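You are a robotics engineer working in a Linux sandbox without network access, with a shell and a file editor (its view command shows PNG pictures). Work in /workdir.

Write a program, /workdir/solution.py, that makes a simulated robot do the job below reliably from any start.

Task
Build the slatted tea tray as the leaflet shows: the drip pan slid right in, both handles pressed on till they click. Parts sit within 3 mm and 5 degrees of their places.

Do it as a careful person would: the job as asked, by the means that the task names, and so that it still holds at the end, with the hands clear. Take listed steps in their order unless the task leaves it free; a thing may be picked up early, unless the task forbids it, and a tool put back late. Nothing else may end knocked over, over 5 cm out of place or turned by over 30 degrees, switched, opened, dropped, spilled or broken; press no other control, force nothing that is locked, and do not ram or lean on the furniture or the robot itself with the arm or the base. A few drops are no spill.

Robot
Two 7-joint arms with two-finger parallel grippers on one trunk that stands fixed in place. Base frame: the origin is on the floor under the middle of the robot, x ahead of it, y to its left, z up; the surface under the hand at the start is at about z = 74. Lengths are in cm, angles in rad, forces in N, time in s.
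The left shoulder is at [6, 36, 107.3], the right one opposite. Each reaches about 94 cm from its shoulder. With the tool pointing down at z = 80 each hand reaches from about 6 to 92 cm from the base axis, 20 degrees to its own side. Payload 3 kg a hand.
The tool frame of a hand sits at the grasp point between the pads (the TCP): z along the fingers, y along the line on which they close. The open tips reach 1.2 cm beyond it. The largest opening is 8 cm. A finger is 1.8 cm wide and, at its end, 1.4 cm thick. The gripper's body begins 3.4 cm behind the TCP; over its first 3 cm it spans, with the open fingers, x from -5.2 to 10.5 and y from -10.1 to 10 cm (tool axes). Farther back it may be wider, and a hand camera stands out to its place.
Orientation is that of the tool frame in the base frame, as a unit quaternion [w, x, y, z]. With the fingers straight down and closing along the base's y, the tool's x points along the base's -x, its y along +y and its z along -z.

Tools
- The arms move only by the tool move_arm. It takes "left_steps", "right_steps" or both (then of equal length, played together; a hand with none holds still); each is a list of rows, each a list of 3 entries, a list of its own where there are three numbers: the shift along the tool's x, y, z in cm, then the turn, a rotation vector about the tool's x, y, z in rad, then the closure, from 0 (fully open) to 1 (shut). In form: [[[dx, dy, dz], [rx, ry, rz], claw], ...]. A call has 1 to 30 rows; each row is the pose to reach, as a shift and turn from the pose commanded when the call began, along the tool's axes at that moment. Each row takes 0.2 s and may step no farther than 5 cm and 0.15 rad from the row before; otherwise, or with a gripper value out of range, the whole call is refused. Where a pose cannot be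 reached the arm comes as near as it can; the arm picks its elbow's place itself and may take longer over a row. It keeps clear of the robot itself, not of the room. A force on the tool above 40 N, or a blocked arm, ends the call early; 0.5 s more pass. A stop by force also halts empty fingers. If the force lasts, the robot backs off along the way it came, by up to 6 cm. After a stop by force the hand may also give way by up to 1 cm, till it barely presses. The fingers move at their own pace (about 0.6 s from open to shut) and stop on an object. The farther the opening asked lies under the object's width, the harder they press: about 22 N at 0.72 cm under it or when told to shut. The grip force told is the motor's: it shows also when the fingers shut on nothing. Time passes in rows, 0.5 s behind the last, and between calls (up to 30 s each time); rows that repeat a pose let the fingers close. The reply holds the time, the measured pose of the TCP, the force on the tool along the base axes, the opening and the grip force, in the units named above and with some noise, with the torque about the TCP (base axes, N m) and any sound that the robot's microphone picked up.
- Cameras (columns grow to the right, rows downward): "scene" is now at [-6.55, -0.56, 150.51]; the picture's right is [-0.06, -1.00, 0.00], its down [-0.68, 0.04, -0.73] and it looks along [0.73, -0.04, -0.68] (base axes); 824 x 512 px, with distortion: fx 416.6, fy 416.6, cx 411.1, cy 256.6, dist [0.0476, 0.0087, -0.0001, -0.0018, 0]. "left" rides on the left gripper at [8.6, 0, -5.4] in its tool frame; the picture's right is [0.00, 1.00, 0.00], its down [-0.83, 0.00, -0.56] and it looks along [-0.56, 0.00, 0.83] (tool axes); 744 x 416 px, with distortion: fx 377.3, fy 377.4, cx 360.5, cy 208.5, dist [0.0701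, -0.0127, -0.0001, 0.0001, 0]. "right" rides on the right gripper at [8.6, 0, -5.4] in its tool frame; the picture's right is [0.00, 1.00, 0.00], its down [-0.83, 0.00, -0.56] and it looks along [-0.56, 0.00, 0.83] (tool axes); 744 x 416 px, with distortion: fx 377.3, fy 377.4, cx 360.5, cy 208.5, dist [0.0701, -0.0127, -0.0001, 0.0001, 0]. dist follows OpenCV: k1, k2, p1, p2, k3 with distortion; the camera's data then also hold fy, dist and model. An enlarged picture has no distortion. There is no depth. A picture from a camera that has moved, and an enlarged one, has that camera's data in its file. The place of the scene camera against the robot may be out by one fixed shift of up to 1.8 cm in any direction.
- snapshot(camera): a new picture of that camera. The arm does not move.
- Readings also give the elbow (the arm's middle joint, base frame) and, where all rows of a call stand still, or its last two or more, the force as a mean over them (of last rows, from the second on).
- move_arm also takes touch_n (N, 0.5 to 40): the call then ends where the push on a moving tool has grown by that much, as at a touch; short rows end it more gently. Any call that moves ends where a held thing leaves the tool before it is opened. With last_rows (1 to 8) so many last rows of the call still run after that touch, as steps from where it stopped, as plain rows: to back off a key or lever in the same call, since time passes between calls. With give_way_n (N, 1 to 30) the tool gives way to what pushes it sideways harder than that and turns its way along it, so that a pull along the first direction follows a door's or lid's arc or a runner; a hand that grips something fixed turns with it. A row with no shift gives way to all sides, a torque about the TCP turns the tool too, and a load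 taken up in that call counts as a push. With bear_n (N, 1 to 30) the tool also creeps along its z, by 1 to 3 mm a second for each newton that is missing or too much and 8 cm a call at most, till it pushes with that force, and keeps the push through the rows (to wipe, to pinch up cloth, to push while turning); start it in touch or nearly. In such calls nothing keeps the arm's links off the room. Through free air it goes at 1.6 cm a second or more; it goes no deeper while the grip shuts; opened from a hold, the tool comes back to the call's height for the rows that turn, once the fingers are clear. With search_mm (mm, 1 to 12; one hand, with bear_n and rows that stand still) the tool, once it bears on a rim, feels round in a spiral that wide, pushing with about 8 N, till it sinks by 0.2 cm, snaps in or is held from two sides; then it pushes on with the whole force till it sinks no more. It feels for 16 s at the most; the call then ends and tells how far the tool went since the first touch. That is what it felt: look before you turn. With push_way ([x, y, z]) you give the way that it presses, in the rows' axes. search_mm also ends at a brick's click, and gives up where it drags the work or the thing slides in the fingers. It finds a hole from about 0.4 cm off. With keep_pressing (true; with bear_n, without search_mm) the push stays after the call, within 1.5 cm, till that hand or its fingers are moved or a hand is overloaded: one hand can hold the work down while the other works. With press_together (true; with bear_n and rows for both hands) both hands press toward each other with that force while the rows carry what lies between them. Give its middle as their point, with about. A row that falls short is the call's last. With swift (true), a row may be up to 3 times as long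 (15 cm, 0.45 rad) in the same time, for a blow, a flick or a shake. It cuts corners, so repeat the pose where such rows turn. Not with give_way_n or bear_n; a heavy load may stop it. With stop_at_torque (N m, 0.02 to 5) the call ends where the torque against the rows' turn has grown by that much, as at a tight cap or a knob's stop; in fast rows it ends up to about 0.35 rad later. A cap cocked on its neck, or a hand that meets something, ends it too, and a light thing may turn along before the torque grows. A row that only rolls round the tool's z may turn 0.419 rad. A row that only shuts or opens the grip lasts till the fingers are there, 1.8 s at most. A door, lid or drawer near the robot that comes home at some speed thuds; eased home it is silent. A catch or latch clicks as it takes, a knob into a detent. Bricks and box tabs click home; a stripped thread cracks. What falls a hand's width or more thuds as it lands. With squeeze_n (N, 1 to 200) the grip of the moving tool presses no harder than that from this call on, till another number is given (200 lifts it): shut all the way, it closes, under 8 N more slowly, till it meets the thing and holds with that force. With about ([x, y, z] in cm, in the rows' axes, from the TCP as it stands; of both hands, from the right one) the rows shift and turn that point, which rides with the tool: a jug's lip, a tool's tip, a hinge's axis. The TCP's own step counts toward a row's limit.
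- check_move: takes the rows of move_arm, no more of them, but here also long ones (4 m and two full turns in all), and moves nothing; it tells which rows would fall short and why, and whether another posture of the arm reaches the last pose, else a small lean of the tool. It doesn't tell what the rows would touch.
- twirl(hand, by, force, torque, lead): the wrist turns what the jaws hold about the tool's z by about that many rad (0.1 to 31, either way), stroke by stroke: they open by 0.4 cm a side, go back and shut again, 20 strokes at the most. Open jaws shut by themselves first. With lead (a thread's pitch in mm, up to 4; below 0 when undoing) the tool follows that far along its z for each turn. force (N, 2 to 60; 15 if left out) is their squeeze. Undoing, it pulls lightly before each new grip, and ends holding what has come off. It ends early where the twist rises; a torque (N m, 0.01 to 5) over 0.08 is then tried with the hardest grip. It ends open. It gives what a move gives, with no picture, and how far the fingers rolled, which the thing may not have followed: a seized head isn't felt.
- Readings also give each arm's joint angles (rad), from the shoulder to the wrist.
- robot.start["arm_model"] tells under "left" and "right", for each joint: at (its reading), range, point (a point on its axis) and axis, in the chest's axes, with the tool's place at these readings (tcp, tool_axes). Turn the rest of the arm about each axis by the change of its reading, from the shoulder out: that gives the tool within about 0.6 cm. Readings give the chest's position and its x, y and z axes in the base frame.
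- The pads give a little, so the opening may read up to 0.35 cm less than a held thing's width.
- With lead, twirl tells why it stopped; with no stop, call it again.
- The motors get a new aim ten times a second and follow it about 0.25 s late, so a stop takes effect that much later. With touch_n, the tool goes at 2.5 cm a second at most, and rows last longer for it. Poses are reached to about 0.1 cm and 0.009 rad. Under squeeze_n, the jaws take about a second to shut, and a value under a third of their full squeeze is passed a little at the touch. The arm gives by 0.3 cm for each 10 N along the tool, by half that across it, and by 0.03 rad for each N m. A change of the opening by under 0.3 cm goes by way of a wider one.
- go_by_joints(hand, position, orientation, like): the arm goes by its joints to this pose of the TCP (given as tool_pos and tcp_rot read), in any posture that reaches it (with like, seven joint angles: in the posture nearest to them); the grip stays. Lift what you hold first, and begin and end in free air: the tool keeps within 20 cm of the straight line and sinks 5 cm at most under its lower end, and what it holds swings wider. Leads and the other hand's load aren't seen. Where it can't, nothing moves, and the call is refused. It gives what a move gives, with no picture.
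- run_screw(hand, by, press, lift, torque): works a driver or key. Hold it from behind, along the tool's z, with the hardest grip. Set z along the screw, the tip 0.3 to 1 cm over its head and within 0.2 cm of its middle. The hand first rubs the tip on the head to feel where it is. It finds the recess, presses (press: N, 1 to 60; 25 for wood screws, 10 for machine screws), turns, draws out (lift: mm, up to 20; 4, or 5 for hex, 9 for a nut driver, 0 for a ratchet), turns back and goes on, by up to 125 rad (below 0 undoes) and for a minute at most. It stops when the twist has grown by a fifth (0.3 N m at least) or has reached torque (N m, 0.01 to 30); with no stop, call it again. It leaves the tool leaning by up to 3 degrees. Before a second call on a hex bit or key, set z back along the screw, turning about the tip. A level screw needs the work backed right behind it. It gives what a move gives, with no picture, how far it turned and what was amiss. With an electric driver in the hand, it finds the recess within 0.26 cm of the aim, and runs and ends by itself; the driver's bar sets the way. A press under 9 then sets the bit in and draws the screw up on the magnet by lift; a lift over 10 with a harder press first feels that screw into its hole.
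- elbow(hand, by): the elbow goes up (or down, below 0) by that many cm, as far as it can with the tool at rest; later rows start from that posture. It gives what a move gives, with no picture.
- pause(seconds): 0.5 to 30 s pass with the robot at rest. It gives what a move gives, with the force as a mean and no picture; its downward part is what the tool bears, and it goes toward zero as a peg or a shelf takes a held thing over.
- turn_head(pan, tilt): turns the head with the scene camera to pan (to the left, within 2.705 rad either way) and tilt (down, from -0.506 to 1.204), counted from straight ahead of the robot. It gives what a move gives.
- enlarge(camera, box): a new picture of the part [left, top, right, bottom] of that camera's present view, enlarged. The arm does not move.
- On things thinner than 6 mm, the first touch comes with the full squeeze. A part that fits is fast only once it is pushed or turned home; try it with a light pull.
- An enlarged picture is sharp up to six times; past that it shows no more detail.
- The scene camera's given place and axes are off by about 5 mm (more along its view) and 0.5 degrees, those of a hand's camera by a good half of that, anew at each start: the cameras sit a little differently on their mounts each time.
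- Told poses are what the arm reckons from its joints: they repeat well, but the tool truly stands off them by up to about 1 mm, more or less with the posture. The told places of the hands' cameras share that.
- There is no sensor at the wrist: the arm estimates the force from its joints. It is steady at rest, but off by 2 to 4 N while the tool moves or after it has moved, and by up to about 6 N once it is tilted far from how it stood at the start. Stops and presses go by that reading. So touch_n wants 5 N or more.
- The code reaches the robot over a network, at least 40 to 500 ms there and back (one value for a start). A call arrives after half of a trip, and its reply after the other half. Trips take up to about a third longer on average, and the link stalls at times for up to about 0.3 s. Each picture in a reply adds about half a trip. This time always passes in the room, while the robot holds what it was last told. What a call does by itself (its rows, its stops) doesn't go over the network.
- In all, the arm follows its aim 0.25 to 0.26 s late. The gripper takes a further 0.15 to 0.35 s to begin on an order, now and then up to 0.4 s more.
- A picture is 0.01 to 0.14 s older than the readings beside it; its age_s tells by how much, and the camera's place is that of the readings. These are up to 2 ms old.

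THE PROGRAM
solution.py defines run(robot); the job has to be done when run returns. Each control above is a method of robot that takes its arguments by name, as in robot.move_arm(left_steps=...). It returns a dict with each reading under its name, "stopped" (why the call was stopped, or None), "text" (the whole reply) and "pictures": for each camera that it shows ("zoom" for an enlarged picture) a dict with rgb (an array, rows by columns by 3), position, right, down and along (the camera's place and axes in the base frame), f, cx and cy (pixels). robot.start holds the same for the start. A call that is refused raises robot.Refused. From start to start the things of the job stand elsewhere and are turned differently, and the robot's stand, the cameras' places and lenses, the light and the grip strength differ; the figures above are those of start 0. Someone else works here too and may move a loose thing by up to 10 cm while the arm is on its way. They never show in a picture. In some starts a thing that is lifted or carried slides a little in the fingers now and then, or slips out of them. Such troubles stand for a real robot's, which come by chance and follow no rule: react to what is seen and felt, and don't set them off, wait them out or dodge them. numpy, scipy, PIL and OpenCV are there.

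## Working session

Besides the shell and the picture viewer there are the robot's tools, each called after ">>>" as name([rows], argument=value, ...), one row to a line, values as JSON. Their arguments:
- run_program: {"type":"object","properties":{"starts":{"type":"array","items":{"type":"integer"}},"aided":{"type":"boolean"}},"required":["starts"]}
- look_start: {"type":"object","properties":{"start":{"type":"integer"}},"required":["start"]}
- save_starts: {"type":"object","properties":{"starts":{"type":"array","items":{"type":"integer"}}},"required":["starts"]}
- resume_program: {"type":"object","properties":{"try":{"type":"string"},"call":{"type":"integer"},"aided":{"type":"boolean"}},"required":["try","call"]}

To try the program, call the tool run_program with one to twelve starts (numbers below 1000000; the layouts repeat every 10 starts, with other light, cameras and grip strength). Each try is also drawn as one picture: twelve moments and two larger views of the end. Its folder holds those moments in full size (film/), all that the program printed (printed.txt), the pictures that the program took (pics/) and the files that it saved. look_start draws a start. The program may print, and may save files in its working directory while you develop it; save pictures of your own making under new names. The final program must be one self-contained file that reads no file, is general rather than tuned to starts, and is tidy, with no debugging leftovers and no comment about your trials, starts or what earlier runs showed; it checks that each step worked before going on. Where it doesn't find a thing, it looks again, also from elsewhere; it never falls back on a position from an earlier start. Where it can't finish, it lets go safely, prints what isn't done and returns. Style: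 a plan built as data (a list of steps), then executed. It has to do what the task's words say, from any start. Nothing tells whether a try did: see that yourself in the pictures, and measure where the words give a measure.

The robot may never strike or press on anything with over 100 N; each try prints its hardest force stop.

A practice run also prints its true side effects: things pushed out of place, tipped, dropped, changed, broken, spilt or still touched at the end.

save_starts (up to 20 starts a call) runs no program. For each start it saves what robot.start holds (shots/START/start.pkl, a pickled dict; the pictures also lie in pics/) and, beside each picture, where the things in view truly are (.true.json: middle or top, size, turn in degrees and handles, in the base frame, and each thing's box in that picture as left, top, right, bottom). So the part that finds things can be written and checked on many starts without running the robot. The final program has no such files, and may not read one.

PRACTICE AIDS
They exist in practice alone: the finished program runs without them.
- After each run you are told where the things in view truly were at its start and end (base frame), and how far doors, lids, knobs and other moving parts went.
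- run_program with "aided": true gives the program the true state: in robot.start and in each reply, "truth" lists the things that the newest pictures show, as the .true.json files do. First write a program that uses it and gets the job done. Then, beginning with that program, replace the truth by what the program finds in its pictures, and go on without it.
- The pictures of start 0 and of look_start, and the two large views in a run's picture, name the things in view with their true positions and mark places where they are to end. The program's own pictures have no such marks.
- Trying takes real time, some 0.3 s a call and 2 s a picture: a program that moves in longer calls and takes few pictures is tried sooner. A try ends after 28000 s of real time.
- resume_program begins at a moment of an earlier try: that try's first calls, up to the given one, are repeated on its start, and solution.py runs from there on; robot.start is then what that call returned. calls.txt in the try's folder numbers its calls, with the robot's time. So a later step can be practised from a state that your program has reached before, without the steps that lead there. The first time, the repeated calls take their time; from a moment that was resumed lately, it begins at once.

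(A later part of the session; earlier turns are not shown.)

```bash
cd /workdir; cat src/e_job.py
```

```text
# ---------------------------------------------------------------- the job

FRAME_ROOM = box(-11.3, 11.3, -8.7, 8.7, 0, 0)
FINGER_ROOM = box(-13.6, 13.6, -13.0, 11.0, 0, 0)
PAN_ROOM = box(-9.4, 9.4, -28.5, -8.0, 0, 0)
DOOR_MARGIN = 13.7      # how far the hands keep from the table's right end
ATTEMPTS = 9


@dataclass(eq=False)
class Step:
    name: str
    kind: str
    seat: np.ndarray        # the part's place, in the frame's axes
    method: object


class Job:
    def __init__(self, robot, plan):
        self.link, self.plan, self.done = Link(robot), plan, []
        self.right, self.left = Arm(self.link, "right", Arm.ELBOW_IN), Arm(self.link, "left", Arm.ELBOW_OUT)
        self.arms = [self.right, self.left]
        self.level, self.scene_shift = 74.0, None
        self.frame = self.table = self.top = self.leaflet = self.zoom = None
        self.load = self.doubted = self.checked = None
        self.tipped = []        # parts of which a hand's camera has shown the face that they lie on
        self.stroke = 1.7       # across a leaning slat; each time the other way
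        self.dice = np.random.default_rng(0)

    @property
    def pending(self):
        return [step for step in self.plan if step not in self.done]

    @property
    def fitted(self):
        return [Part(step.kind, self.frame.pose @ step.seat) for step in self.done]

    def travel(self, arm, goal):
        for other in self.arms:
            if other is not arm:
                other.rest(self.level + TRAVEL_HEIGHT)
        arm.travel(goal, self.level + TRAVEL_HEIGHT)

    # -- looking

    def scene(self, pan=-0.13):
        """The whole table, seen by the head camera with the arms out of the way."""
        for arm in self.arms:
            arm.rest(self.level + TRAVEL_HEIGHT)
        if self.zoom is None:
            self.link.call("turn_head", pan=pan, tilt=0.72)
            wide = View(self.link.call("snapshot", camera="scene")["pictures"]["scene"])
            spots = wide.pixels(corners(box(50, 104, -62, 38, self.level, self.level)))
            self.zoom = np.r_[spots.min(0).clip(0), np.minimum(spots.max(0), wide.size - 1)].astype(int).tolist()
        picture = self.link.call("enlarge", camera="scene", box=self.zoom)["pictures"]["zoom"]
        return Ground(View(picture, shift=self.scene_shift or (0.0, 0.0, 0.0)), self.level)

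    def viewpoint(self, arm, target, twist, distance):
        """A pose from which the arm's camera looks at the target."""
        yaw = arm.bearing(target) - arm.outer * twist
        aim = rigid(*target[:3, 3], yaw=yaw) @ rigid(8.6 - 0.56 * distance, 0, 0.83 * distance - 5.4)
        return arm.within_reach(aim, 2.5)

    def look_at(self, arm, target, twist, distance):
        self.travel(arm, self.viewpoint(arm, target, twist, distance))
        return arm.look()

    def find_frame(self, ground):
        """The frame as the head camera shows it, or else as the hand cameras do from high up."""
        elsewhere = (Ground(self.look_at(arm, rigid(78.0, 18.0 * arm.outer, self.level), 0.0, 42.0), self.level)
                     for arm in self.arms)
        for ground in itertools.chain([ground], elsewhere):
            fits = [either_way(ground.view, Part("frame", pose), 3.0, rise=2.5) for pose in guess_frame(ground)]
            for frame, like in sorted(fits, key=lambda fit: -fit[1].score):
                if like.fit > 0.55:
                    return frame.at(at_height(frame.pose, self.level))
        raise Trouble("the frame is not to be seen")

    def get_bearings(self):
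        """Find the frame, and learn from it the table's height and how the cameras sit."""
        ground, arm = self.scene(), self.right
        rough = self.find_frame(ground)
        views = [self.look_at(arm, raised(rough.pose, 3.0), 0.0, 30.0)]
        frame, like = either_way(views[0], rough, 4.0, rise=1.0)
        if like.fit < 0.5:
            raise Trouble("the frame is no longer where it was")
        self.level = self.touch_frame(frame.at(at_height(frame.pose, self.level)))
        arm.set_opening(WIDEST)
        across = wrap(2 * (arm.twist(frame.pose) + 90.0)) / 2
        views += [self.look_at(arm, raised(frame.pose, 3.0), twist, 25.0) for twist in (-80.0, across, 80.0, 160.0)]
        frame = slot_side([ground.view, *views], frame)
        self.frame = frame = self.learn_mount(arm, views, frame.at(at_height(frame.pose, self.level)))
        self.learn_mount(self.left, [self.look_at(self.left, raised(frame.pose, 3.0), twist, 28.0)
                                     for twist in (-70.0, 0.0, 70.0)], frame)
        ground = self.scene()
        rough, like = fit_lying(ground.view, frame, 4.0, turn=3.0, rise=3.0)
        shifted = rigid(*(frame.pose - rough.pose)[:3, 3]) @ ground.view.pose
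        if like.fit < 0.55 or np.linalg.norm(frame.pose - rough.pose) > 4.0:
            raise Trouble("the head camera and the hand camera do not agree")
        values = adjust([ground.view], frame.shape, lambda view, v: inv(rigid(*v) @ shifted) @ frame.pose,
                        [1.5, 1.0, 1.5], reaches=(5, 4, 3, 2, 2))
        self.scene_shift = tuple(values + (shifted - ground.view.told)[:3, 3])

    @staticmethod
    def learn_mount(arm, views, frame):
        mount, frame = calibrate(views, frame)
        for view in views:
            view.pose = view.told @ mount
        if any(like.count > 200 and like.edges < 0.55 for like in (likeness(v, frame.shape, frame.pose) for v in views)):
            raise Trouble(f"the {arm.side} camera's views of the frame do not agree")
        arm.mount = mount
        return frame

    def touch_frame(self, frame):
        """The table's height, felt with the fingertips on the nearest wall of the frame."""
        arm = self.right
        spots = [frame.pose @ rigid(x, y, WALL_TOP + TIP, yaw=yaw) for x in (-6.0, 0.0, 6.0) for y in (-7.4, 7.4)
                 for yaw in (0, 180)]
        spots += [frame.pose @ rigid(x, y, WALL_TOP + TIP, yaw=yaw) for x in (-9.9, 9.9) for y in (-6.6, 6.6)
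                  for yaw in (90, 270)]
        spot = max(spots, key=lambda pose: min(arm.slack(pose), 4.0) - 0.01 * abs(arm.twist(pose)))
        height = self.tap(spot, 6.0, 1.0) if arm.manages(spot) else spot[Z, 3]
        if height is None:
            raise Trouble("the fingertips did not meet the frame")
        return height - TIP - WALL_TOP

    def tap(self, spot, force, depth):
        """Bring the shut fingertips down on a spot; gives the TCP's height where they met that force, if they did."""
        arm = self.right
        arm.set_opening(0.0)
        self.travel(arm, raised(spot, 1.6))
        height = arm.pose[Z, 3] if arm.feel(raised(spot, -depth), pace=0.15, touch_n=force) else None
        arm.move(raised(spot, 3.0))
        return height

    def locate_frame(self, view, within, extra=()):
        blockers = [*extra, *(part.solid() for part in self.fitted)]
        frame, like = fit_lying(view, self.frame, within, blockers, turn=3.0 * within)
        if like.edges < 0.55:
            raise Trouble("the frame is not where it was")
        self.frame = frame

    def survey(self):
        """See afresh where the frame and the loose parts lie."""
        ground = self.scene()
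        try:
            self.locate_frame(ground.view, 1.5)
        except Trouble:
            pose = self.find_frame(ground).pose
            self.frame = Part("frame", pose @ rigid(yaw=180 * (turn_between(pose, self.frame.pose) > 90)))
            self.locate_frame(ground.view, 2.0)
        loose = find_loose(ground, collections.Counter(step.kind for step in self.pending), [self.frame, *self.fitted])
        loose = [next((known for known in self.tipped if known.resembles(part, 2.5)), part) for part in loose
                 if not (self.doubted and self.doubted.resembles(part, 1.5))]
        self.tipped, self.doubted = [part for part in loose if part in self.tipped], None
        if self.top is None:
            self.top, self.leaflet = ground.top_and_leaflet([self.frame, *loose])
            self.right.door = self.left.door = ground.y[self.top].min() + DOOR_MARGIN
        self.table = Table(ground, self.top, self.leaflet, self.frame, self.fitted, loose)

    def missing(self):
        """The kinds of the parts that are neither fitted nor seen on the table."""
        return collections.Counter(s.kind for s in self.pending) - collections.Counter(p.kind for p in self.table.loose)

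    # -- picking up and putting down

    def pick(self, arm, part, grip):
        """Take the part after a last look at it."""
        self.approach(arm, part, grip)
        self.doubted = part
        others = [other.solid() for other in [self.frame, *self.fitted] if part.kind != "frame"]
        seen, like = any_side_up(arm.look(), part, others)
        self.tipped = [known for known in self.tipped if known is not part]
        if like.fit < (0.5 if part.kind == "frame" or seen.roll else 0.6):
            raise Trouble(f"the {part.kind} is no longer where it was")
        turn = turn_between(seen.pose, part.pose)
        if turn > 90 and seen.shape.period == 180:
            seen, turn = seen.at(seen.pose @ rigid(yaw=180)), 180 - turn
        if seen.roll != part.roll or turn > 90:
            self.tipped, self.doubted = [seen, *self.tipped], None
            raise Trouble(f"the {part.kind} lies on another face than it seemed to")
        self.grasp(arm, seen, grip)
        self.load = Move(part, seen.pose, arm, grip)

    def approach(self, arm, part, grip):
        arm.set_opening(grip.opening)
        self.travel(arm, arm.within_reach(raised(part.pose @ grip.taking, 7.5)))

    def grasp(self, arm, part, grip, doubt=0.0):
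        goal = part.pose @ grip.taking
        arm.move(raised(goal, 2.6))
        arm.move(goal, pace=0.6, touch_n=10.0)
        arm.shut_on(grip.width, doubt)
        self.load = self.doubted = None

    def convey(self, arm, part, grip, goal):
        """Carry the held part to the goal, no higher than it takes to pass over what lies on the way."""
        start, end = arm.aim, goal @ grip.held
        rise = (end - start)[Z, 3]
        points = np.r_[hand_points(2.0), carry(inv(grip.held), underside(
            part.shape.bounds + [[-0.5, -0.5, 0], [0.5, 0.5, 0]], 0.9))]
        middle, routes = inv(grip.held) @ rigid(*part.shape.bounds.mean(0)), []
        for bow, pivot in itertools.product((0.0, 4.0, 8.0, 12.0), (middle, np.eye(4))):
            way = np.array([start, *arm.line(start, raised(end, -rise), 2.0, pivot, bow)])
            lifts = ndimage.maximum_filter1d(1.2 - self.table.clearance(carry(way, points), part), 3).clip(min(rise, 0))
            lifts[-1] = max(lifts[-1], rise)
            routes.append((lifts.max() + 0.4 * bow, way, lifts))
        _, way, lifts = min(routes, key=lambda route: route[0])
        rows = np.arange(len(way))
        way = [raised(pose, lift) for pose, lift in zip(way, (lifts - 2.0 * np.abs(rows[:, None] - rows)).max(1))]
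        arm.arrive(end, arm.play(arm.line(start, way[0], 1.2) + way[1:] + arm.line(way[-1], end, 1.2)))

    def put_down(self, move, drop=1.0):
        """Carry the held part to its place, lower it by drop, and draw the fingers off it."""
        arm, goal = move.arm, move.goal @ move.grip.held
        self.convey(arm, move.part, move.grip, raised(move.goal, drop))
        arm.feel(goal, pace=0.3, touch_n=10.0)
        arm.open(move.grip.opening)

    def shift(self, move):
        print(f"moving the {move.part.kind} with the {move.arm.side} hand")
        self.pick(move.arm, move.part, move.grip)
        self.put_down(move)
        if move.part.kind == "frame":
            self.frame = Part("frame", move.goal)
        elif move.part.roll:
            self.tipped.append(move.part.at(move.goal))
        self.survey()

    def set_upright(self, move, after):
        if blockers := [part for part in self.table.loose if part is not move.part and after.overlaps(part, 0.6)]:
            return self.set_aside(blockers, self.table.ground.cells(after.outline(1.5)))
        print(f"rolling the {move.part.kind} back")
        arm = move.arm
        self.pick(arm, move.part, move.grip)
        self.convey(arm, move.part, move.grip, raised(after.pose, 11.0))
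        self.put_down(move, 11.0)
        self.tipped += [after] * (after.roll > 0)
        arm.move(rigid(*(4.0 * arm.aim[:2, Z])) @ arm.aim, pace=0.6)
        arm.travel(arm.ready, arm.ready[Z, 3])
        self.survey()

    def let_go(self):
        """Put what is held on the table, or else lower it where it is, and lift the hands clear."""
        for arm in self.arms:
            if arm.held_width and self.load:
                back, self.load = self.load, None
                fresh = back if back.part.kind in ("frame", "pan") else self.table.free_place(back.part, [arm], grips=[back.grip])
                with contextlib.suppress(Trouble):
                    self.put_down(fresh if fresh.grip else back)
                if arm.held_width:
                    arm.feel(at_height(arm.aim, self.level + 2.0), touch_n=8.0)
            if not arm.resting:
                arm.open(min(arm.width + 0.8, WIDEST))
                arm.feel(arm.aim @ rigid(z=4.0), pace=1.0)

    def push(self, parts):
        """Push one of the parts, which no grip can take as they lie, with the fingertips; or else the frame off it."""
        ways = [way for part in parts for way in self.table.pushes(part, self.arms, self.dice)]
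        if not ways and any(part.overlaps(self.frame, 6.0) for part in parts):
            parts, ways = [self.frame], list(self.table.pushes(self.table.frame, self.arms, self.dice))
        if not ways:
            raise Trouble(f"the {parts[0].kind} cannot be moved from where it lies")
        _, (arm, start, end) = min(ways, key=lambda way: way[0])
        print(f"pushing the {parts[0].kind} with the {arm.side} hand")
        arm.set_opening(0.0)
        self.travel(arm, arm.within_reach(raised(start, 4.0)))
        arm.feel(start, pace=0.3, touch_n=6.0)
        arm.feel(at_height(end, arm.aim[Z, 3]), pace=0.6, touch_n=15.0)
        arm.feel(rigid(*(0.08 * (start - end)[:3, 3])) @ arm.aim @ rigid(z=2.5), pace=1.0)
        self.survey()

    def set_aside(self, parts, keep_free=False):
        """Take whichever of the parts is easiest to move to free ground."""
        move = min((self.table.free_place(part, self.arms, keep_free) for part in parts), key=lambda move: move.cost)
        if move.grip:
            self.shift(move)
        else:
            self.push(parts)

    def fetch(self, kind):
        """A part of this kind that lies upright and handy for the right hand, and the grips for it."""
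        for _ in range(8):
            parts = sorted((part for part in self.table.loose if part.kind == kind),
                           key=lambda part: apart(part.pose, self.frame.pose))
            if not parts:
                raise Trouble(f"no {kind} is to be seen")
            for part in (part for part in parts if not part.roll):
< truncated lines 291-387 >
...  self.load = None

        def at(y, z):
            return seat @ rigid(y=y, z=z) @ held

        arm.move(at(-15.2, -0.1), at(-13.2, 0.4), at(-12.0, 0.15), pace=0.3, touch_n=12.0)
        arm.move(at(-3.6, 0.1), pace=0.6, touch_n=12.0)
        arm.open(2.6)
        self.pinch_home()

    def draw_out(self, pan, way):
        """Pull a pan that has stuck in the slot straight back."""
        arm = self.right
        for grip in self.table.usable(arm, pan, PANEL_GRIPS)[:1]:
            self.pick(arm, pan, grip)
            self.load = None
            arm.feel(rigid(*(-way * pan.pose[:3, Y])) @ raised(arm.aim, 0.5), pace=0.6, touch_n=15.0)
            arm.open(grip.opening)
            self.survey()

    def view_slot(self, within):
        view = self.look_at(self.right, self.frame.pose @ rigid(y=-4.0, z=3.0), 0.0, 24.0)
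        self.locate_frame(view, within)
        return view

    def pinch_home(self):
        """Squeeze the pan's front against the frame's wall, which takes it right in."""
        arm = self.right
        self.view_slot(2.0)
        pinch = max((self.frame.pose @ grip.held for grip in PINCHES),
                    key=lambda pose: min(arm.slack(pose), 4.0) - 0.02 * abs(arm.twist(pose)))
        wide = rigid(*(-1.9 * self.frame.pose[:3, Y])) @ pinch
        arm.set_opening(WIDEST)
        self.travel(arm, raised(wide, 4.5))
        arm.move(wide, pinch, pace=0.6, touch_n=12.0)
        arm.shut_on(2.4)
        arm.open(4.2)

    def lower_in(self, step):
        """A bearer goes in by one corner first, which finds the pocket's end and side for it."""
        arm = self.right
        self.stand_frame([FRAME_ROOM, FINGER_ROOM], self.laying_costs)
        seat, held = self.bring(step, rigid(x=-4.0, z=7.0))
        rim, side = WALL_TOP - POCKET_FLOOR, np.sign(arm.outward(seat) @ seat[:3, Y])

        def at(x, y, z, roll, pitch):
            corner = tilted((-9.69, -0.65 * side, 0), roll=roll * side, pitch=pitch)
            return seat @ rigid(x, y * side, rim + z) @ corner @ held

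        arm.move(at(0.2, 0.25, 4.4, 0, 0), at(0.2, 0.25, 1.6, 15, -2.5), at(0.2, 0.25, 0.5, 15, -2.5), pace=1.0)
        arm.move(at(0.2, 0.25, -0.28, 15, -2.5), at(-0.16, 0.25, -0.28, 15, -2.5), at(-0.16, 0.25, -0.28, 15, 0),
                 at(-0.16, -0.15, -0.32, 15, 0), at(-0.16, -0.22, -0.4, 0, 0), pace=0.15)
        arm.feel(at(-0.14, -0.2, -rim - 0.1, 0, 0), pace=0.3, touch_n=8.0)
        arm.open(2.2)

    def lay_in(self, step):
        """A slat is held by its very top, so that the fingers have room to open once it is felt to be in its notches."""
        arm = self.right
        self.stand_frame([FRAME_ROOM, FINGER_ROOM], self.laying_costs)
        seat, held = self.bring(step, rigid(x=-1.0, z=5.5))
        inward = np.sign((self.frame.pose - seat)[:3, 3] @ seat[:3, Y])
        clear = SLAT_HEIGHT + 0.08 + TIP - held[Z, 3]

        def at(x, y, z, pitch=0.0):
            return seat @ rigid(x, y * inward, z) @ tilted((-6.7, 0, 0), pitch=pitch) @ held

        arm.move(at(0.28, 0, 3.6, -3.5), at(0.28, 0, 2.1, -3.5), pace=1.0)
        arm.move(at(0.28, 0, 1.2, -3.5), at(-0.14, 0, 1.2, -3.5), at(-0.14, 0, 1.05), pace=0.15)
        for y in (0.0, 0.16, -0.16, 0.0, 0.3, -0.3):
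            arm.move(at(-0.06, y, 1.05), pace=0.15)
            arm.feel(at(-0.06, y, 0.3), pace=0.12, touch_n=6.0)
            print("moving: peck", y, numbers(inv(at(0, 0, 0)) @ arm.pose), clear)
            if (arm.pose - at(0, 0, 0.56))[Z, 3] < 0:
                arm.move(at(-0.06, y, clear), pace=0.15)
                return arm.open(1.65)
            arm.move(at(-0.06, y, 1.05), pace=0.3)
        raise Trouble("it does not go into its notches")

    def press_on(self, step):
        """A handle is felt onto its dowels and pressed till it clicks."""
        arm = self.right
        self.stand_frame([FRAME_ROOM, FINGER_ROOM], self.laying_costs)
        seat, held = self.bring(step, rigid(x=-1.0, z=4.5))
        arm.move(raised(seat, 2.5) @ held, raised(seat, 1.4) @ held, pace=0.6)
        snaps = self.link.snaps
        arm.play([arm.aim], bear_n=20.0, search_mm=4.0)
        if self.link.snaps == snaps and np.linalg.norm((arm.pose - seat @ held)[:3, 3]) > 0.45:
            raise Trouble("it has missed its dowels")
        arm.open(2.6)

    def over(self, place, z, x=0.0):
        """The right hand's pose with its fingertips at that point over a place."""
        hands = (place @ rigid(x, 0.0, z + TIP, yaw=yaw) for yaw in (0, 180))
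        return min(hands, key=lambda hand: abs(self.right.twist(hand) - 30))

    def press(self, step, x=0.0):
        self.tap(self.over(self.frame.pose @ step.seat, HANDLE_HEIGHT, x), 22.0, 1.2)

    def click_home(self, step):
        """Press with the fingertips on handles that sit in place, till each of them has been heard to hold."""
        handles = [other for other in (step, *self.done) if other.kind == "handle"]
        for handle, x in itertools.product(handles, (0.0, -1.5, 1.5)):
            if self.link.snaps - self.link.pops < len(handles):
                self.press(handle, x)
        if self.link.snaps - self.link.pops < len(handles):
            raise Trouble("it has not clicked home")

    def offset(self, view, step):
        """How far a view shows the step's part from its seat, and how well it shows it."""
        seat, shape = self.frame.pose @ step.seat, SHAPES[step.kind]
        others = [part.solid() for part in [self.frame, *self.fitted] if not np.allclose(part.pose, seat)]
        pose = refine(view, shape, seat, {X: 0.2, Y: 0.1, Z: 0.2, PITCH: 1.0, YAW: 0.7}, others)
        return numbers(inv(seat) @ pose), likeness(view, shape, pose, others)

    def sits(self, step):
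        """Whether a picture, taken from the side, shows the step's part in its seat."""
        arm, seat = self.right, self.frame.pose @ step.seat
        side = np.sign((self.frame.pose - seat)[:3, 3] @ seat[:3, Y]) * (-1 if step.kind == "pan" else 1)
        along = arm.aim if apart(arm.aim, seat) < 3.0 and not arm.resting else self.over(seat, 0.0)
        twist = arm.twist(along)
        if along is arm.aim:
            arm.move(raised(arm.aim, 4.0))
        arm.set_opening(WIDEST)
        view = self.look_at(arm, seat @ rigid(y=7.0 * side, z=1.0), twist, 22.0)
        self.locate_frame(view, 1.0, [(seat, SHAPES[step.kind].boxes)])
        off, like = self.offset(view, step)
        print("moving:", step.name, off.round(2), round(float(like.edges), 2))
        return max(like.edges, like.fit) > 0.62 and np.abs(off[:ROLL]).max() < 0.27 and np.abs(off[ROLL:]).max() < 2.5

    def recheck(self):
        """If the frame has been moved or meddled with since the last step, see that all is still in place in it."""
        pose = self.frame.pose
        if self.checked is None or apart(pose, self.checked) > 2.0 or turn_between(pose, self.checked) > 6.0:
            for step in self.done:
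                if not self.sits(step):
                    self.done.remove(step)
                    raise Trouble(f"the {step.name} has come out of its place")
            self.checked = self.frame.pose

    def tick_off(self, step):
        self.click_home(step)
        self.done.append(step)
        if self.checked is not None or len(self.done) == 1:
            self.checked = self.frame.pose
        self.table.update(self.frame, self.fitted)

    # -- parts that have gone astray

    def pan_in_slot(self):
        view = self.view_slot(2.0)
        fits = [fit_lying(view, Part("pan", self.frame.pose @ rigid(y=-out) @ PAN_SEAT), 1.6, [self.frame.solid()])
                for out in (0.0, 3.0, 6.0, 9.0)]
        pan, like = max(fits, key=lambda fit: fit[1].score)
        return [pan] if like.score > 0.6 else []

    def hunt(self, kind):
        """Look from several sides where the head camera shows unexplained wood, and where it cannot see."""
        table, colour, known = self.table, SHAPES[kind].colour, [self.frame, *self.fitted, *self.table.loose]
        scene = Clues(table.ground.view, colour, known, self.level)
        spots = table.over((*Ground.LOW, self.level + 1.0), (*Ground.HIGH, self.level + 7.5), 0.6)
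        spots = spots[scene.at(spots) > 0.8]
        places = [self.frame.pose[:3, 3] + (x, 0.0, 3.0) for x in (0.0, 12.0)]
        if len(spots) > 30:
            places.insert(0, spots[np.argmax(spatial.KDTree(spots).query_ball_point(spots, 6.0, return_length=True))])
        for place in places:
            arm = self.left if place[Y] > 8.0 else self.right
            arm.set_opening(WIDEST)
            views = [self.look_at(arm, rigid(*place), twist, 26.0) for twist in (-75.0, 0.0, 75.0, 150.0)]
            clues = [scene, *(Clues(view, colour, known, self.level) for view in views)]
            spots = table.over((*place[:2] - 15.0, self.level + 0.6), (*place[:2] + 15.0, self.level + 11.0), 0.5)
            stray, merit = find_stray(clues, kind, spots)
            print("moving: stray", place, stray and (stray.roll, numbers(stray.pose)), merit)
            if merit > 0.3:
                ways = [stray.pose @ rigid(yaw=yaw) for yaw in ((0, 180) if kind == "pan" else (0,))]
                return stray.at(max(ways, key=lambda pose: sum(likeness(v, stray.shape, pose).edges for v in views)))
        return None

    def skim(self, slat, in_notches=False):
        """Pinch what stands proud of the frame of a slat that has sunk into it.

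        One that leans a little in its notches is stood up by that and drops in. One that leans too far to be pinched
        is rolled with a stroke across it. Any other is laid on the table.
        """
        arm = self.right
        hand = self.over(rigid(*slat.pose[:2, 3], self.level, yaw=heading(slat.pose)), WALL_TOP + 0.08)
        arm.set_opening(3.8)
        self.travel(arm, raised(hand, 2.5))
        arm.feel(hand, pace=0.3, touch_n=8.0)
        arm.open(0.0)
        if arm.width < 0.9:
            self.stroke = -self.stroke
            arm.feel(hand @ rigid(y=self.stroke), pace=0.15, touch_n=20.0)
        elif in_notches and arm.width < 1.36:
            arm.open(arm.width + 0.45)
        else:
            arm.held_width, held = arm.width, inv(slat.pose) @ hand
            arm.move(raised(hand, 2.5), pace=0.5)
            self.load = Move(slat.at(raised(slat.pose, 2.5)), slat.pose, arm, Grip(held, held, 1.6, 2.8, 0.0))
            self.let_go()

    def settle(self, step):
        """Help a part that is all but in place."""
        if step.kind == "handle":
            self.press(step)
        else:
            self.skim(Part(step.kind, self.frame.pose @ step.seat), in_notches=True)
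        if not self.sits(step):
            raise Trouble(f"the {step.name} does not settle")
        self.tick_off(step)

    def take_up(self, stray):
        """Lay a stray part in the open."""
        print(f"taking up the stray {stray.kind}")
        lacking, on_frame = self.missing()[stray.kind], stray.overlaps(self.frame)
        grips = stray_grips(stray, (0.3, 0.65, 1.0) if on_frame else (0.3, 0.65), self.dice)
        move = self.table.free_place(stray, self.arms, grips=grips)
        _, _, z, _, pitch, _ = numbers(inv(self.frame.pose) @ stray.pose)
        if on_frame:
            self.checked = None
        # The dark slats leave the fingers no room beside a pale one.
        cramped = stray.kind == "pale slat" or stray.kind == "dark slat" and not move.grip
        if cramped and on_frame and POCKET_FLOOR < z < WALL_TOP - 0.5 and abs(pitch) < 8.0:
            self.skim(stray)
        elif move.grip:
            self.approach(move.arm, stray, move.grip)
            self.grasp(move.arm, stray, move.grip, doubt=0.7)
            self.put_down(move)
        else:
            self.push([stray])
        self.survey()
        if self.missing()[stray.kind] >= lacking:
            raise Trouble(f"the stray {stray.kind} does not lie in the open yet")

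    def retrieve(self, kind):
        """Go after a part that the head camera does not make out."""
        if kind == "pan" and (pans := self.pan_in_slot()):
            self.table.loose += pans
        elif stray := self.hunt(kind):
            for step in (step for step in self.pending if step.kind == kind and kind not in ("pan", "bearer")):
                off = numbers(inv(self.frame.pose @ step.seat) @ stray.pose)
                if not stray.roll and (np.abs([*off[:YAW], wrap(2 * off[YAW]) / 2]) < (0.5, 0.45, 1.1, 1, 6, 5)).all():
                    return self.settle(step)
            self.take_up(stray)

    def take_stock(self):
        """With the hands free, see where everything lies, and go after the parts that are missing."""
        self.let_go()
        if self.scene_shift is None:
            self.get_bearings()
        self.survey()
        while self.pending and self.pending[0].kind in self.missing() and self.sits(self.pending[0]):
            self.tick_off(self.pending[0])
        for kind in SHAPES:
            for _ in range(self.missing()[kind]):
                if kind in self.missing():
                    self.retrieve(kind)

    def execute(self):
        """Work through the plan. After a trouble, take stock and go on with the first step that is not done."""
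        troubles, afresh = collections.Counter(), True
        while self.pending and troubles[step := self.pending[0]] < ATTEMPTS:
            try:
                if afresh:
                    self.take_stock()
                if step in self.pending:
                    step.method(self, step)
                    if not self.sits(step):
                        raise Trouble("it does not sit in its place")
                    self.tick_off(step)
                afresh = False
            except Trouble as trouble:
                print(f"{step.name}: {trouble}")
                troubles[step] += 1
                afresh = True

    def finish(self):
        """Leave the hands clear, and tell what is not done."""
        with contextlib.suppress(Trouble):
            self.let_go()
            for arm in self.arms:
                arm.rest(self.level + TRAVEL_HEIGHT)
        print("Not done: " + ", ".join(step.name for step in self.pending) if self.pending else "The tray is built.")


SLAT_LEVEL = POCKET_FLOOR + NOTCH_FLOOR
PLAN = [
    Step("drip pan", "pan", PAN_SEAT, Job.slide_in),
    Step("back bearer", "bearer", rigid(y=BEARER_Y, z=POCKET_FLOOR), Job.lower_in),
    Step("front bearer", "bearer", rigid(y=-BEARER_Y, z=POCKET_FLOOR), Job.lower_in),
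    *(Step(f"{kind} in notch {k + 1}", kind, rigid(x=NOTCH_X[k], z=SLAT_LEVEL, yaw=90), Job.lay_in)
      for kind, notches in (("dark slat", (0, 2, 4)), ("pale slat", (1, 3, 5))) for k in notches),
    Step("left handle", "handle", rigid(x=-DOWEL_X, z=WALL_TOP, yaw=90), Job.press_on),
    Step("right handle", "handle", rigid(x=DOWEL_X, z=WALL_TOP, yaw=90), Job.press_on),
]


def run(robot):
    job = Job(robot, PLAN)
    try:
        job.execute()
    finally:
        job.finish()
```

```bash
cd /workdir; sed -n 286,392p src/e_job.py; cat dev/x_drop2.py; cat dev/t_h90.py; cat dev/job3.py | cut -c1-200
```

```text
            parts = sorted((part for part in self.table.loose if part.kind == kind),
                           key=lambda part: apart(part.pose, self.frame.pose))
            if not parts:
                raise Trouble(f"no {kind} is to be seen")
            for part in (part for part in parts if not part.roll):
                if grips := self.table.usable(self.right, part, FITTING_GRIPS[kind]):
                    return part, grips
            turns = [self.table.quarter_turn(part, self.right) for part in parts if part.roll]
            if turns := [(move, after) for move, after in turns if move.grip]:
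                self.set_upright(*min(turns, key=lambda turn: turn[0].cost))
            elif any(part.kind == "handle" and part.roll == 180 for part in parts):
                self.push([part for part in parts if part.roll == 180])
            else:
                self.set_aside(parts)
        raise Trouble(f"no {kind} could be brought within reach")

    def stand_frame(self, room, costs_at):
        """Bring the frame to where the next work on it can be done, and clear its room."""
        for _ in range(8):
            grips = {0: BACK_WALL + FRONT_WALL, 1: BACK_WALL + PINCHES}.get(len(self.done), [])
            move, blockers = self.table.frame_site(self.arms, grips, room, costs_at)
            if blockers:
                outlines = (hull(carry(move.goal, corners(block))) for block in room)
                self.set_aside(blockers, np.any([self.table.ground.cells(o) for o in outlines], axis=0))
            elif move.grip:
                self.shift(move)
            elif np.isfinite(move.cost):
                return self.recheck()
            else:
                self.push([self.table.frame])
        raise Trouble("the frame could not be brought to its place")

    def sliding_costs(self, poses, strict):
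        arm, slack = self.right, 2.5 if strict else 1.2
        pans = [part for part in self.table.loose if part.kind == "pan"]
        grips = [grip for pan in pans for grip in self.table.usable(arm, pan, FITTING_GRIPS["pan"])] or PANEL_GRIPS
        fine = np.any([arm.manages(poses @ PAN_START @ grip.held, slack) & arm.manages(poses @ PAN_SEAT @ grip.held, slack)
                       for grip in grips], axis=0)
        fine &= self.table.ground.under(self.top, (poses @ PAN_START @ rigid(y=3.0))[:, :3, 3])
        return np.where(fine, by_the_door(poses @ PAN_START), np.inf)

    def laying_costs(self, poses, strict):
        seats = np.array([poses @ step.seat @ rigid(z=2.0) for step in self.plan if step.kind != "pan"])
        slack = self.right.slack(seats).min(0)
        between_hands = 0.3 * np.maximum(poses[:, Y, 3] + 21.0, 0.0)
        costs = by_the_door(seats).max(0) + between_hands + 0.15 * np.maximum(5.0 - slack, 0.0)
        leeway = np.maximum(*(self.right.leeway(seats @ rigid(yaw=yaw)) for yaw in (0, 180))).min(0)
        return np.where(np.minimum(slack, leeway - 2.0) > (2.5 if strict else 1.2), costs, np.inf)

    # -- fitting

    def bring(self, step, above):
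        """Fetch the step's part and hold it at the pose above (in its seat's axes).

        Gives its seat, turned the way that the part is held, and the hand's pose in the part's axes.
        """
        arm = self.right
        part, grips = self.fetch(step.kind)
        ways = [(grip, step.seat @ rigid(yaw=yaw)) for grip in grips
                for yaw in (0, 180) if yaw == 0 or part.kind != "pan"]
        ways = [(grip, seat) for grip, seat in ways if arm.manages(self.frame.pose @ seat @ above @ grip.held)]
        if not ways:
            raise Trouble(f"the {part.kind} cannot be turned the way that it has to go in")
        grip, seat = min(ways, key=lambda way: way[0].cost + 0.003 * (
            abs(arm.twist(part.pose @ way[0].held) - 30) + 2 * abs(arm.twist(self.frame.pose @ way[1] @ way[0].held) - 20)))
        self.pick(arm, part, grip)
        self.table.loose.remove(part)
        # A part that is taken with a leaning hand rides up on its lower edge as the fingers square it.
        held = at_height(grip.held, arm.pose[Z, 3] - self.level - abs(arm.pose[Z, Y]) * grip.width / 2)
        if part.kind != "pan" and held[X, X] < 0:
            seat, held = seat @ rigid(yaw=180), rigid(yaw=180) @ held
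        goal = self.frame.pose @ seat @ above @ held
        self.convey(arm, part, grip, goal @ rigid(0.8, 0.0, 1.0) @ inv(grip.held))
        views = [arm.look()]
        arm.move(goal)
        views.append(arm.look())
        slide, merit = fit_held(views, part.shape, arm.pose @ inv(held),
                                part.shape.bounds[1, Z] + TIP - held[Z, 3] - 0.2)
        print("moving: held", slide, merit, held[Z, 3] - grip.held[Z, 3])
        if merit < 0.6 or (np.abs(slide[[X, Z, PITCH]]) > (1.1, 0.35, 2.5)).any():
            raise Trouble(f"the {part.kind} has slid in the fingers")
        if part.kind != "pan":
            pose = refine(views[-1], part.shape, arm.pose @ inv(held) @ rigid(*slide[:Z], yaw=slide[YAW]),
                          {X: 0.1, Y: 0.1, YAW: 0.3}, reaches=(5, 3, 2))
            self.locate_frame(views[-1], 0.8, [(pose, part.shape.boxes)])
            held = inv(pose) @ arm.pose
            print("moving: now", numbers(held))
        return self.frame.pose @ seat, held

    def slide_in(self, step):
        arm = self.right
        for pan in [part for part in self.table.loose if part.kind == "pan" and part.overlaps(self.frame)]:
            x, y, _, _, _, yaw = numbers(inv(self.frame.pose @ step.seat) @ pan.pose)
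            if abs(x) < 1.0 and abs(yaw) < 10.0 and y > -4.0:
                return self.pinch_home()
            if abs(x) < 4.0 and abs(yaw) < 30.0 and y < 0.0:
                self.draw_out(pan, y + 17.5)
        self.fetch("pan")
        self.stand_frame([FRAME_ROOM, PAN_ROOM], self.sliding_costs)
        self.view_slot(1.0)
        seat, held = self.bring(step, rigid(y=-16.0, z=1.5))
        self.load = None

        def at(y, z):
            return seat @ rigid(y=y, z=z) @ held

        arm.move(at(-15.2, -0.1), at(-13.2, 0.4), at(-12.0, 0.15), pace=0.3, touch_n=12.0)
import random as _rd, sys
_cv=Job.convey; _dropped=collections.Counter(); _rng=_rd.Random(_SEED)
def _cv2(s,arm,part,grip,goal):
    step=s.pending[0]
    if sys._getframe(1).f_code.co_name=='bring' and _dropped[step.name]<_TIMES:
        _dropped[step.name]+=1; play=arm.play
        def cut(poses,**o):
            del arm.play; rng=_rng
            near=[k for k,p in enumerate(poses) if apart(p,s.frame.pose)<rng.choice([9,12,16,16])] or [len(poses)//2]
            k=rng.choice(near if rng.random()<_NEAR and part.kind!='pan' else range(3,len(poses))); arm.play(poses[:k+1]); print('DROP',part.kind,numbers(inv(s.frame.pose)@arm.pose)[[0,1,2,5]].round(0)); arm.open(4.0)
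            raise Trouble('the part slipped out of the fingers')
        arm.play=cut
    return _cv(s,arm,part,grip,goal)
Job.convey=_cv2
def _run(robot):
    job=_job(robot,_DONE)
    try: job.execute()
    finally: job.finish()
import sys; sys.path.insert(0,'dev')
from ov import *
run='031_start3'; R=rec(run)
st=[r for r in R if r[0]=='state' and r[1]<=51][-1]; n=st[1]; s=st[2]
p=picture(run,R,n); g=Ground(View(p,shift=s['shift']),s['level'])
frame=Part('frame',s['frame']); fitted=[Part(x.kind,frame.pose@x.seat) for x in PLAN[:10]]
part=Part('handle',rigid(63,0,74.14,yaw=20),90); loose=[part]
top,leaf=g.top_and_leaflet([frame,*loose]); T=Table(g,top,leaf,frame,fitted,loose)
class L: readings={'chest position':[0,0,107.3],'right_tool_pos':[50,-30,100],'left_tool_pos':[50,30,100],'right_tcp_rot':[0,0,1,0],'left_tcp_rot':[0,0,1,0]}
arms=[Arm(L,'right',None),Arm(L,'left',None)]
G=shifting_grips('handle',90); print(len(T.usable(arms[0],part,G)),T.front)
m,after=T.quarter_turn(part,arms[0]); print(m.cost,m.grip and (numbers(m.goal),numbers(after.pose),numbers(m.goal@m.grip.held)))
after=Part('handle',None,0)
for lift,roll in ((.25,12),(.45,12),(.25,6),(.5,6)):
  rolling=rigid(z=lift,roll=roll)@after.shape.upright@inv(part.shape.upright)
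  for x in (2.0,2.5,3.):
    for yaw in (90,270):
      hand=rigid(T.front+x,-4,74.14,yaw=yaw)@rolling@G[0].held; pts=carry(hand,hand_points(G[0].opening))
      print(lift,roll,x,yaw,numbers(hand),arms[0].manages(hand,1.2),round(T.clearance(pts,part),2))

def _job(robot,done=8):
    job=Job(robot,PLAN); job.level=74.14; job.scene_shift=(-0.6642958338604688, -0.680525088877505, -1.3973507652734443)
    job.right.mount=np.array([[0.9999998165200333, -0.00025109610181745044, -0.0005512809145867846, 0.07292079144352569], [0.00025374514251644005, 0.99998839754051, 0.00481044673236415, -0.08227791625
    job.frame=Part('frame',np.array([[-0.33766997987633496, -0.9412645667878486, 0.0, 75.80855872519182], [0.9412645667878491, -0.3376699798763347, 0.0, -25.243771827945334], [0.0, 0.0, 0.999999999999
    job.right.white,job.left.white=[np.array(w,np.float32) for w in [[0.10340714454650879, 0.12424707412719727], [0.04639434814453125, 0.06729578971862793]]]
    return job
```

```bash
cd /workdir; cat src/c_arms.py; cat dev/tail.py
```

```text
# ---------------------------------------------------------------- the arms
# A hand's pose has its origin at the TCP, z up the fingers and y along the line on which they
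# close; its camera rides on the -x side.

TOOL = np.diag([-1.0, 1.0, -1.0, 1.0])
TIP, WIDEST, TRAVEL_HEIGHT = 1.2, 8.0, 13.0


class Trouble(Exception):
    """Something did not go as it should, so the step has to be looked at afresh."""


def hand_boxes(opening):
    """The two fingers, which thicken toward their roots, and last the gripper's body."""
    fingers = [box(-0.95, 0.95, s * opening / 2, s * (opening / 2 + thick), low, high)
               for s in (-1, 1) for thick, low, high in ((1.4, -TIP, 0.8), (1.8, 0.8, 2.0), (2.6, 2.0, 3.4))]
    return np.array([*fingers, box(-10.5, 5.2, -10.1, 10.1, 3.4, 6.4)])


@functools.lru_cache
def hand_points(opening):
    return np.concatenate([underside(block, 0.9) for block in hand_boxes(opening)])


class Link:
    """The robot, with its latest readings and how often a snap fit was heard to take and to come loose."""

    def __init__(self, robot):
        self.robot, self.readings, self.snaps, self.pops = robot, dict(robot.start), 0, 0

    def call(self, control, **arguments):
        try:
            reply = getattr(self.robot, control)(**arguments)
        except self.robot.Refused as refusal:
            raise Trouble(f"{control} was refused: {refusal}") from refusal
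        self.readings.update(reply)
        heard = str(reply.get("heard"))
        self.snaps += heard.count("snap")
        self.pops += heard.count("pop")
        return reply


class Arm:
    SPAN = 71.9                 # from shoulder to wrist, stretched out
    WRIST = 20.7, 8.8           # the wrist lies so far up the hand, and so far in toward the shoulder
    TWIST = -105.0, 190.0       # how far the hand turns from pointing outward
    RESTING = [0.0, -0.38, 0.0, 2.09, 0.0, 1.43, 0.0]
    ELBOW_OUT = [0.11, 0.38, 0.08, 2.03, -0.04, 0.74, 0.21]
    ELBOW_IN = [0.75, 0.45, -0.59, 2.02, 0.35, 0.77, -0.05]

    def __init__(self, link, side, posture):
        self.link, self.side, self.posture = link, side, posture
        self.outer = 1 if side == "left" else -1
        self.shoulder = np.array([6.0, 36.0 * self.outer, link.readings["chest position"][Z]])
        self.ready = rigid(65.0, 25.0 * self.outer, 96.0)
        self.resting, self.claw, self.held_width = False, 0.0, None
        self.mount, self.white = np.eye(4), None
        self.door = -50.0           # how far to the right the hand may go
        self.aim = self.pose        # the commanded pose, from which the rows count

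    def reading(self, name):
        return self.link.readings[f"{self.side}_{name}"]

    @property
    def pose(self):
        tool = rigid(*self.reading("tool_pos"))
        tool[:3, :3] = Rotation.from_quat(np.roll(self.reading("tcp_rot"), -1)).as_matrix()
        return tool @ TOOL

    @property
    def width(self):
        return self.reading("gripper_width")

    # -- what it can reach; these take one pose or a stack of them

    def outward(self, poses):
        way = (poses[..., :3, 3] - self.shoulder) * (1, 1, 0)
        return way / np.linalg.norm(way, axis=-1, keepdims=True)

    def bearing(self, poses):
        way = self.outward(poses)
        return np.degrees(np.arctan2(way[..., Y], way[..., X]))

    def twist(self, poses):
        middle = np.mean(self.TWIST)
        return wrap(self.outer * (self.bearing(poses) - heading(poses)) - middle) + middle

    def slack(self, poses):
        """By how much the arm could stretch farther."""
        up = poses[..., :3, 2]
        way = poses[..., :3, 3] + self.WRIST[0] * up - self.shoulder
        along = (way * up).sum(-1)
        return self.SPAN - np.hypot(along, np.sqrt((way ** 2).sum(-1) - along ** 2) - self.WRIST[1])

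    def leeway(self, poses):
        """How much farther right the hand could go: there the elbow nears the open door, and the hand the wall."""
        return poses[..., Y, 3] - self.door - 0.03 * np.maximum(self.twist(poses), 0.0)

    def manages(self, poses, slack=0.8):
        twist, leans_back = self.twist(poses), (poses[..., :3, 2] * self.outward(poses)).sum(-1)
        return ((self.slack(poses) > slack) & (twist > self.TWIST[0]) & (twist < self.TWIST[1])
                & (leans_back < 0.2) & (self.leeway(poses) > 0))

    def within_reach(self, pose, slack=0.6):
        pose = rigid(y=max(0.0, -1.5 - self.leeway(pose))) @ pose
        return rigid(*(1.05 * min(0.0, self.slack(pose) - slack) * self.outward(pose))) @ pose

    # -- moving

    def line(self, start, goal, pace=4.0, pivot=np.eye(4), bow=0.0):
        """Poses from start to goal, one a row: the pivot goes straight, or bows toward the robot."""
        first, last = (numbers(pose @ pivot) for pose in (start, goal))
        last[YAW] = first[YAW] + (self.bearing(goal) - self.bearing(start)
                                  - self.outer * (self.twist(goal) - self.twist(start)))
        turns = np.abs(last - first)[ROLL:].sum() / min(7.5, 3.0 + 1.5 * pace)
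        rows = int(max((np.linalg.norm((last - first)[:ROLL]) + 3 * bow) / pace, turns)) + 1
        way = np.linspace(first, last, rows + 1)
        way[:, X] -= bow * np.sin(np.linspace(0, np.pi, rows + 1))
        return [self.within_reach(rigid(*values) @ inv(pivot), 0.2) for values in way[1:]]

    def play(self, poses, **options):
        """Go through the poses; tells why the arm was stopped, if it was."""
        for first in range(0, len(poses), 26):
            steps = [TOOL @ inv(self.aim) @ pose @ TOOL for pose in poses[first:first + 26]]
            rows = [[step[:3, 3].tolist(), Rotation.from_matrix(step[:3, :3]).as_rotvec().tolist(), self.claw]
                    for step in steps]
            stopped = self.link.call("move_arm", **{f"{self.side}_steps": rows}, **options)["stopped"]
            goal = poses[first + len(rows) - 1]
            miss = numbers(inv(goal) @ self.pose)
            self.aim = self.pose if stopped or "bear_n" in options else goal @ rigid(*(0.3 * miss))
            if self.held_width and self.width < self.held_width - min(0.5, self.held_width / 2):
                self.held_width = None
                raise Trouble("the part slipped out of the fingers")
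            if stopped:
                return stopped
        return None

    def feel(self, *goals, pace=0.5, **options):
        """Go through the goals in straight lines; tells why the arm was stopped, if it was."""
        stops = [self.aim, *goals]
        return self.play([pose for a, b in zip(stops, goals) for pose in self.line(a, b, pace)], **options)

    def move(self, *goals, pace=4.0, **options):
        self.arrive(goals[-1], self.feel(*goals, pace=pace, **options))

    def arrive(self, goal, stopped):
        miss = inv(goal) @ self.pose
        if stopped or np.linalg.norm(miss[:3, 3]) > 1.0 or Rotation.from_matrix(miss[:3, :3]).magnitude() > 0.07:
            raise Trouble(f"the {self.side} hand did not get there ({stopped or 'it fell short'})")

    def set_opening(self, opening):
        """The fingers go to this opening with the next rows."""
        self.claw, self.held_width = float(1.0 - opening / WIDEST), None

    def open(self, opening):
        self.set_opening(opening)
        self.play([self.aim])

    def shut_on(self, width, doubt=0.0):
        self.open(0.0)
        if not max(width - 0.3, width / 2) - doubt < self.width < width + 0.08 + doubt:
            raise Trouble(f"the fingers shut to {self.width:.2f} cm on what should be {width:.1f} cm wide")
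        self.held_width = self.width

    def _swing(self, goal, posture):
        turn = np.roll(Rotation.from_matrix((goal @ TOOL)[:3, :3]).as_quat(), 1)
        reply = self.link.call("go_by_joints", hand=self.side, position=goal[:3, 3].tolist(),
                               orientation=turn.tolist(), like=posture)
        self.aim = self.pose if reply["stopped"] else goal
        self.arrive(goal, reply["stopped"])

    def travel(self, goal, height):
        """Take the empty hand to the goal by way of that height."""
        if self.resting:
            self._swing(self.ready, self.posture)
            self.resting = False
        ways = [at_height(pose, height) for pose in (self.aim, goal) if pose[Z, 3] < height - 0.5]
        self.move(*ways, goal)

    def rest(self, height):
        """Draw the hand back, out of the scene camera's way."""
        if not self.resting:
            if self.pose[Z, 3] < self.ready[Z, 3] + 2.0:
                self.travel(self.ready, height)
            self._swing(rigid(50.0, 37.0 * self.outer, 122.0), self.RESTING)
            self.resting = True

    def look(self):
        picture = self.link.call("snapshot", camera=self.side)["pictures"][self.side]
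        view = View(picture, self.mount, white=self.white, fingers=[(self.pose, hand_boxes(self.width)[:-1])])
        self.white = view.white
        return view


# ======== dev recorder (not part of the final program)
import pickle as _pk, time as _tm, traceback as _tb
_LOG=open('log.txt','w'); _REC=[]; _N=[0]
np.set_printoptions(precision=2,suppress=True,linewidth=250)
_print=print
_T0=_tm.time()
def _say(*a): _LOG.write(' '.join(str(b) for b in a)+'\n'); _LOG.flush()
def print(*a): _say('##',_N[0],*a); _REC.append(('print',_N[0],[str(b) for b in a]))
class _Rob:
    def __init__(s,r): s.r=r; s.start=r.start; s.Refused=r.Refused
    def __getattr__(s,name):
        def f(**k):
            _N[0]+=1
            try: rep=getattr(s.r,name)(**k)
            except s.Refused as e: _say(_N[0],name,'REFUSED',e); raise
            _REC.append(('call',_N[0],name,k,{a:({c:{x:y for x,y in p.items() if x!='rgb'} for c,p in b.items()} if a=='pictures' else b) for a,b in rep.items()}))
            h='left' if 'left_steps' in k or k.get('hand')=='left' else 'right'
            if name in('snapshot','enlarge'): _say(_N[0],name,k['camera'])
            else:
                T=rigid(*rep[h+'_tool_pos']);T[:3,:3]=Rotation.from_quat(np.roll(rep[h+'_tcp_rot'],-1)).as_matrix()
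                extra=[l for l in rep['text'].split('\n') if l and not l.startswith(('left_','right_','time_s','chest','head','truth','right joints allow','left joints allow'))]
                _say(_N[0],h[0],name[:4],len(k.get(h+'_steps',[])),{a:b for a,b in k.items() if not a.endswith('steps') and a not in('hand','position','orientation','like')} or '',numbers(T@TOOL),'w',rep[h+'_gripper_width'],'F',rep[h+'_force'],'t',rep['time_s'],rep['stopped'] or '',*[e[:200] for e in extra if e!=rep['stopped']])
            return rep
        return f
_View=View.__init__
def _vi(s,*a,**k): _View(s,*a,**k); s.n=_N[0]
View.__init__=_vi
_lk=likeness
def likeness(view,shape,pose,blockers=()):
    r=_lk(view,shape,pose,blockers); kind=[k if not r else (k,r) for k,v in SHAPES.items() for r in (0,*ROLLS[k]) if Part(k,None,r).shape is shape][0]
    _REC.append(('fit',view.n,kind,pose.copy(),view.pose.copy(),list(blockers),list(view.fingers),view.white,(r.edges,r.outline,r.ends,r.count)))
    if view.fingers and not _Q[0]: _say('   fit',view.n,kind,numbers(pose),np.array([r.edges,r.outline,r.ends]),r.count)
    return r
_Q=[0]; _fh=fit_held
def fit_held(v,sh,p,d):
    _Q[0]=1; n=len(_REC); r=_fh(v,sh,p,d); del _REC[n:]; _REC.append(('held',_N[0],[w.n for w in v],[k for k in SHAPES if SHAPES[k] is sh][0],p,d))
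    for w in v: likeness(w,sh,w.pose@inv(v[-1].pose)@p@tilted((0,0,1.4),pitch=r[0][4])@rigid(*r[0][:4],0,r[0][5]))
    _Q[0]=0; return r
_gb=Job.get_bearings
def _gb2(s): _gb(s); _say('   bearings level %.2f'%s.level,'mount',numbers(s.right.mount),numbers(s.left.mount),'shift',np.array(s.scene_shift),'frame',numbers(s.frame.pose))
Job.get_bearings=_gb2
_sv=Job.survey
def _sv2(s):
    _sv(s); _say('   survey real %d cpu %d frame'%(_tm.time()-_T0,_tm.process_time()),numbers(s.frame.pose)[[0,1,5]],*[p.kind[:6]+(str(p.roll) if p.roll else '')+str(numbers(p.pose)[[0,1,5]].round().astype(int).tolist()).replace(' ','') for p in s.table.loose])
    _REC.append(('state',_N[0],dict(level=s.level,shift=s.scene_shift,mount=s.right.mount,frame=s.frame.pose,done=len(s.done),whites=[a.white for a in s.arms])))
Job.survey=_sv2
_run=run
def run(robot):
    try: _run(_Rob(robot))
    except BaseException as e:
        _say(_tb.format_exc()); _print('EXC',repr(e)[:300],'at call',_N[0])
    finally:
        _pk.dump(_REC,open('rec.pkl','wb'))
        for r in _REC:
            if r[0]=='print' and not str(r[2][0]).startswith('moving'): _print(r[1],*r[2])
_as=any_side_up
def any_side_up(v,part,b=()):
    _Q[0]=1; n=len(_REC); r=_as(v,part,b); _Q[0]=0
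    sc={}
    for f in _REC[n:]: sc[f[2]]=max(sc.get(f[2],0),float(f[8][0]+f[8][1]))
    likeness(v,r[0].shape,r[0].pose,b); _say('   sides',{k if isinstance(k,str) else k[1]:round(x,2) for k,x in sc.items()}); return r
```

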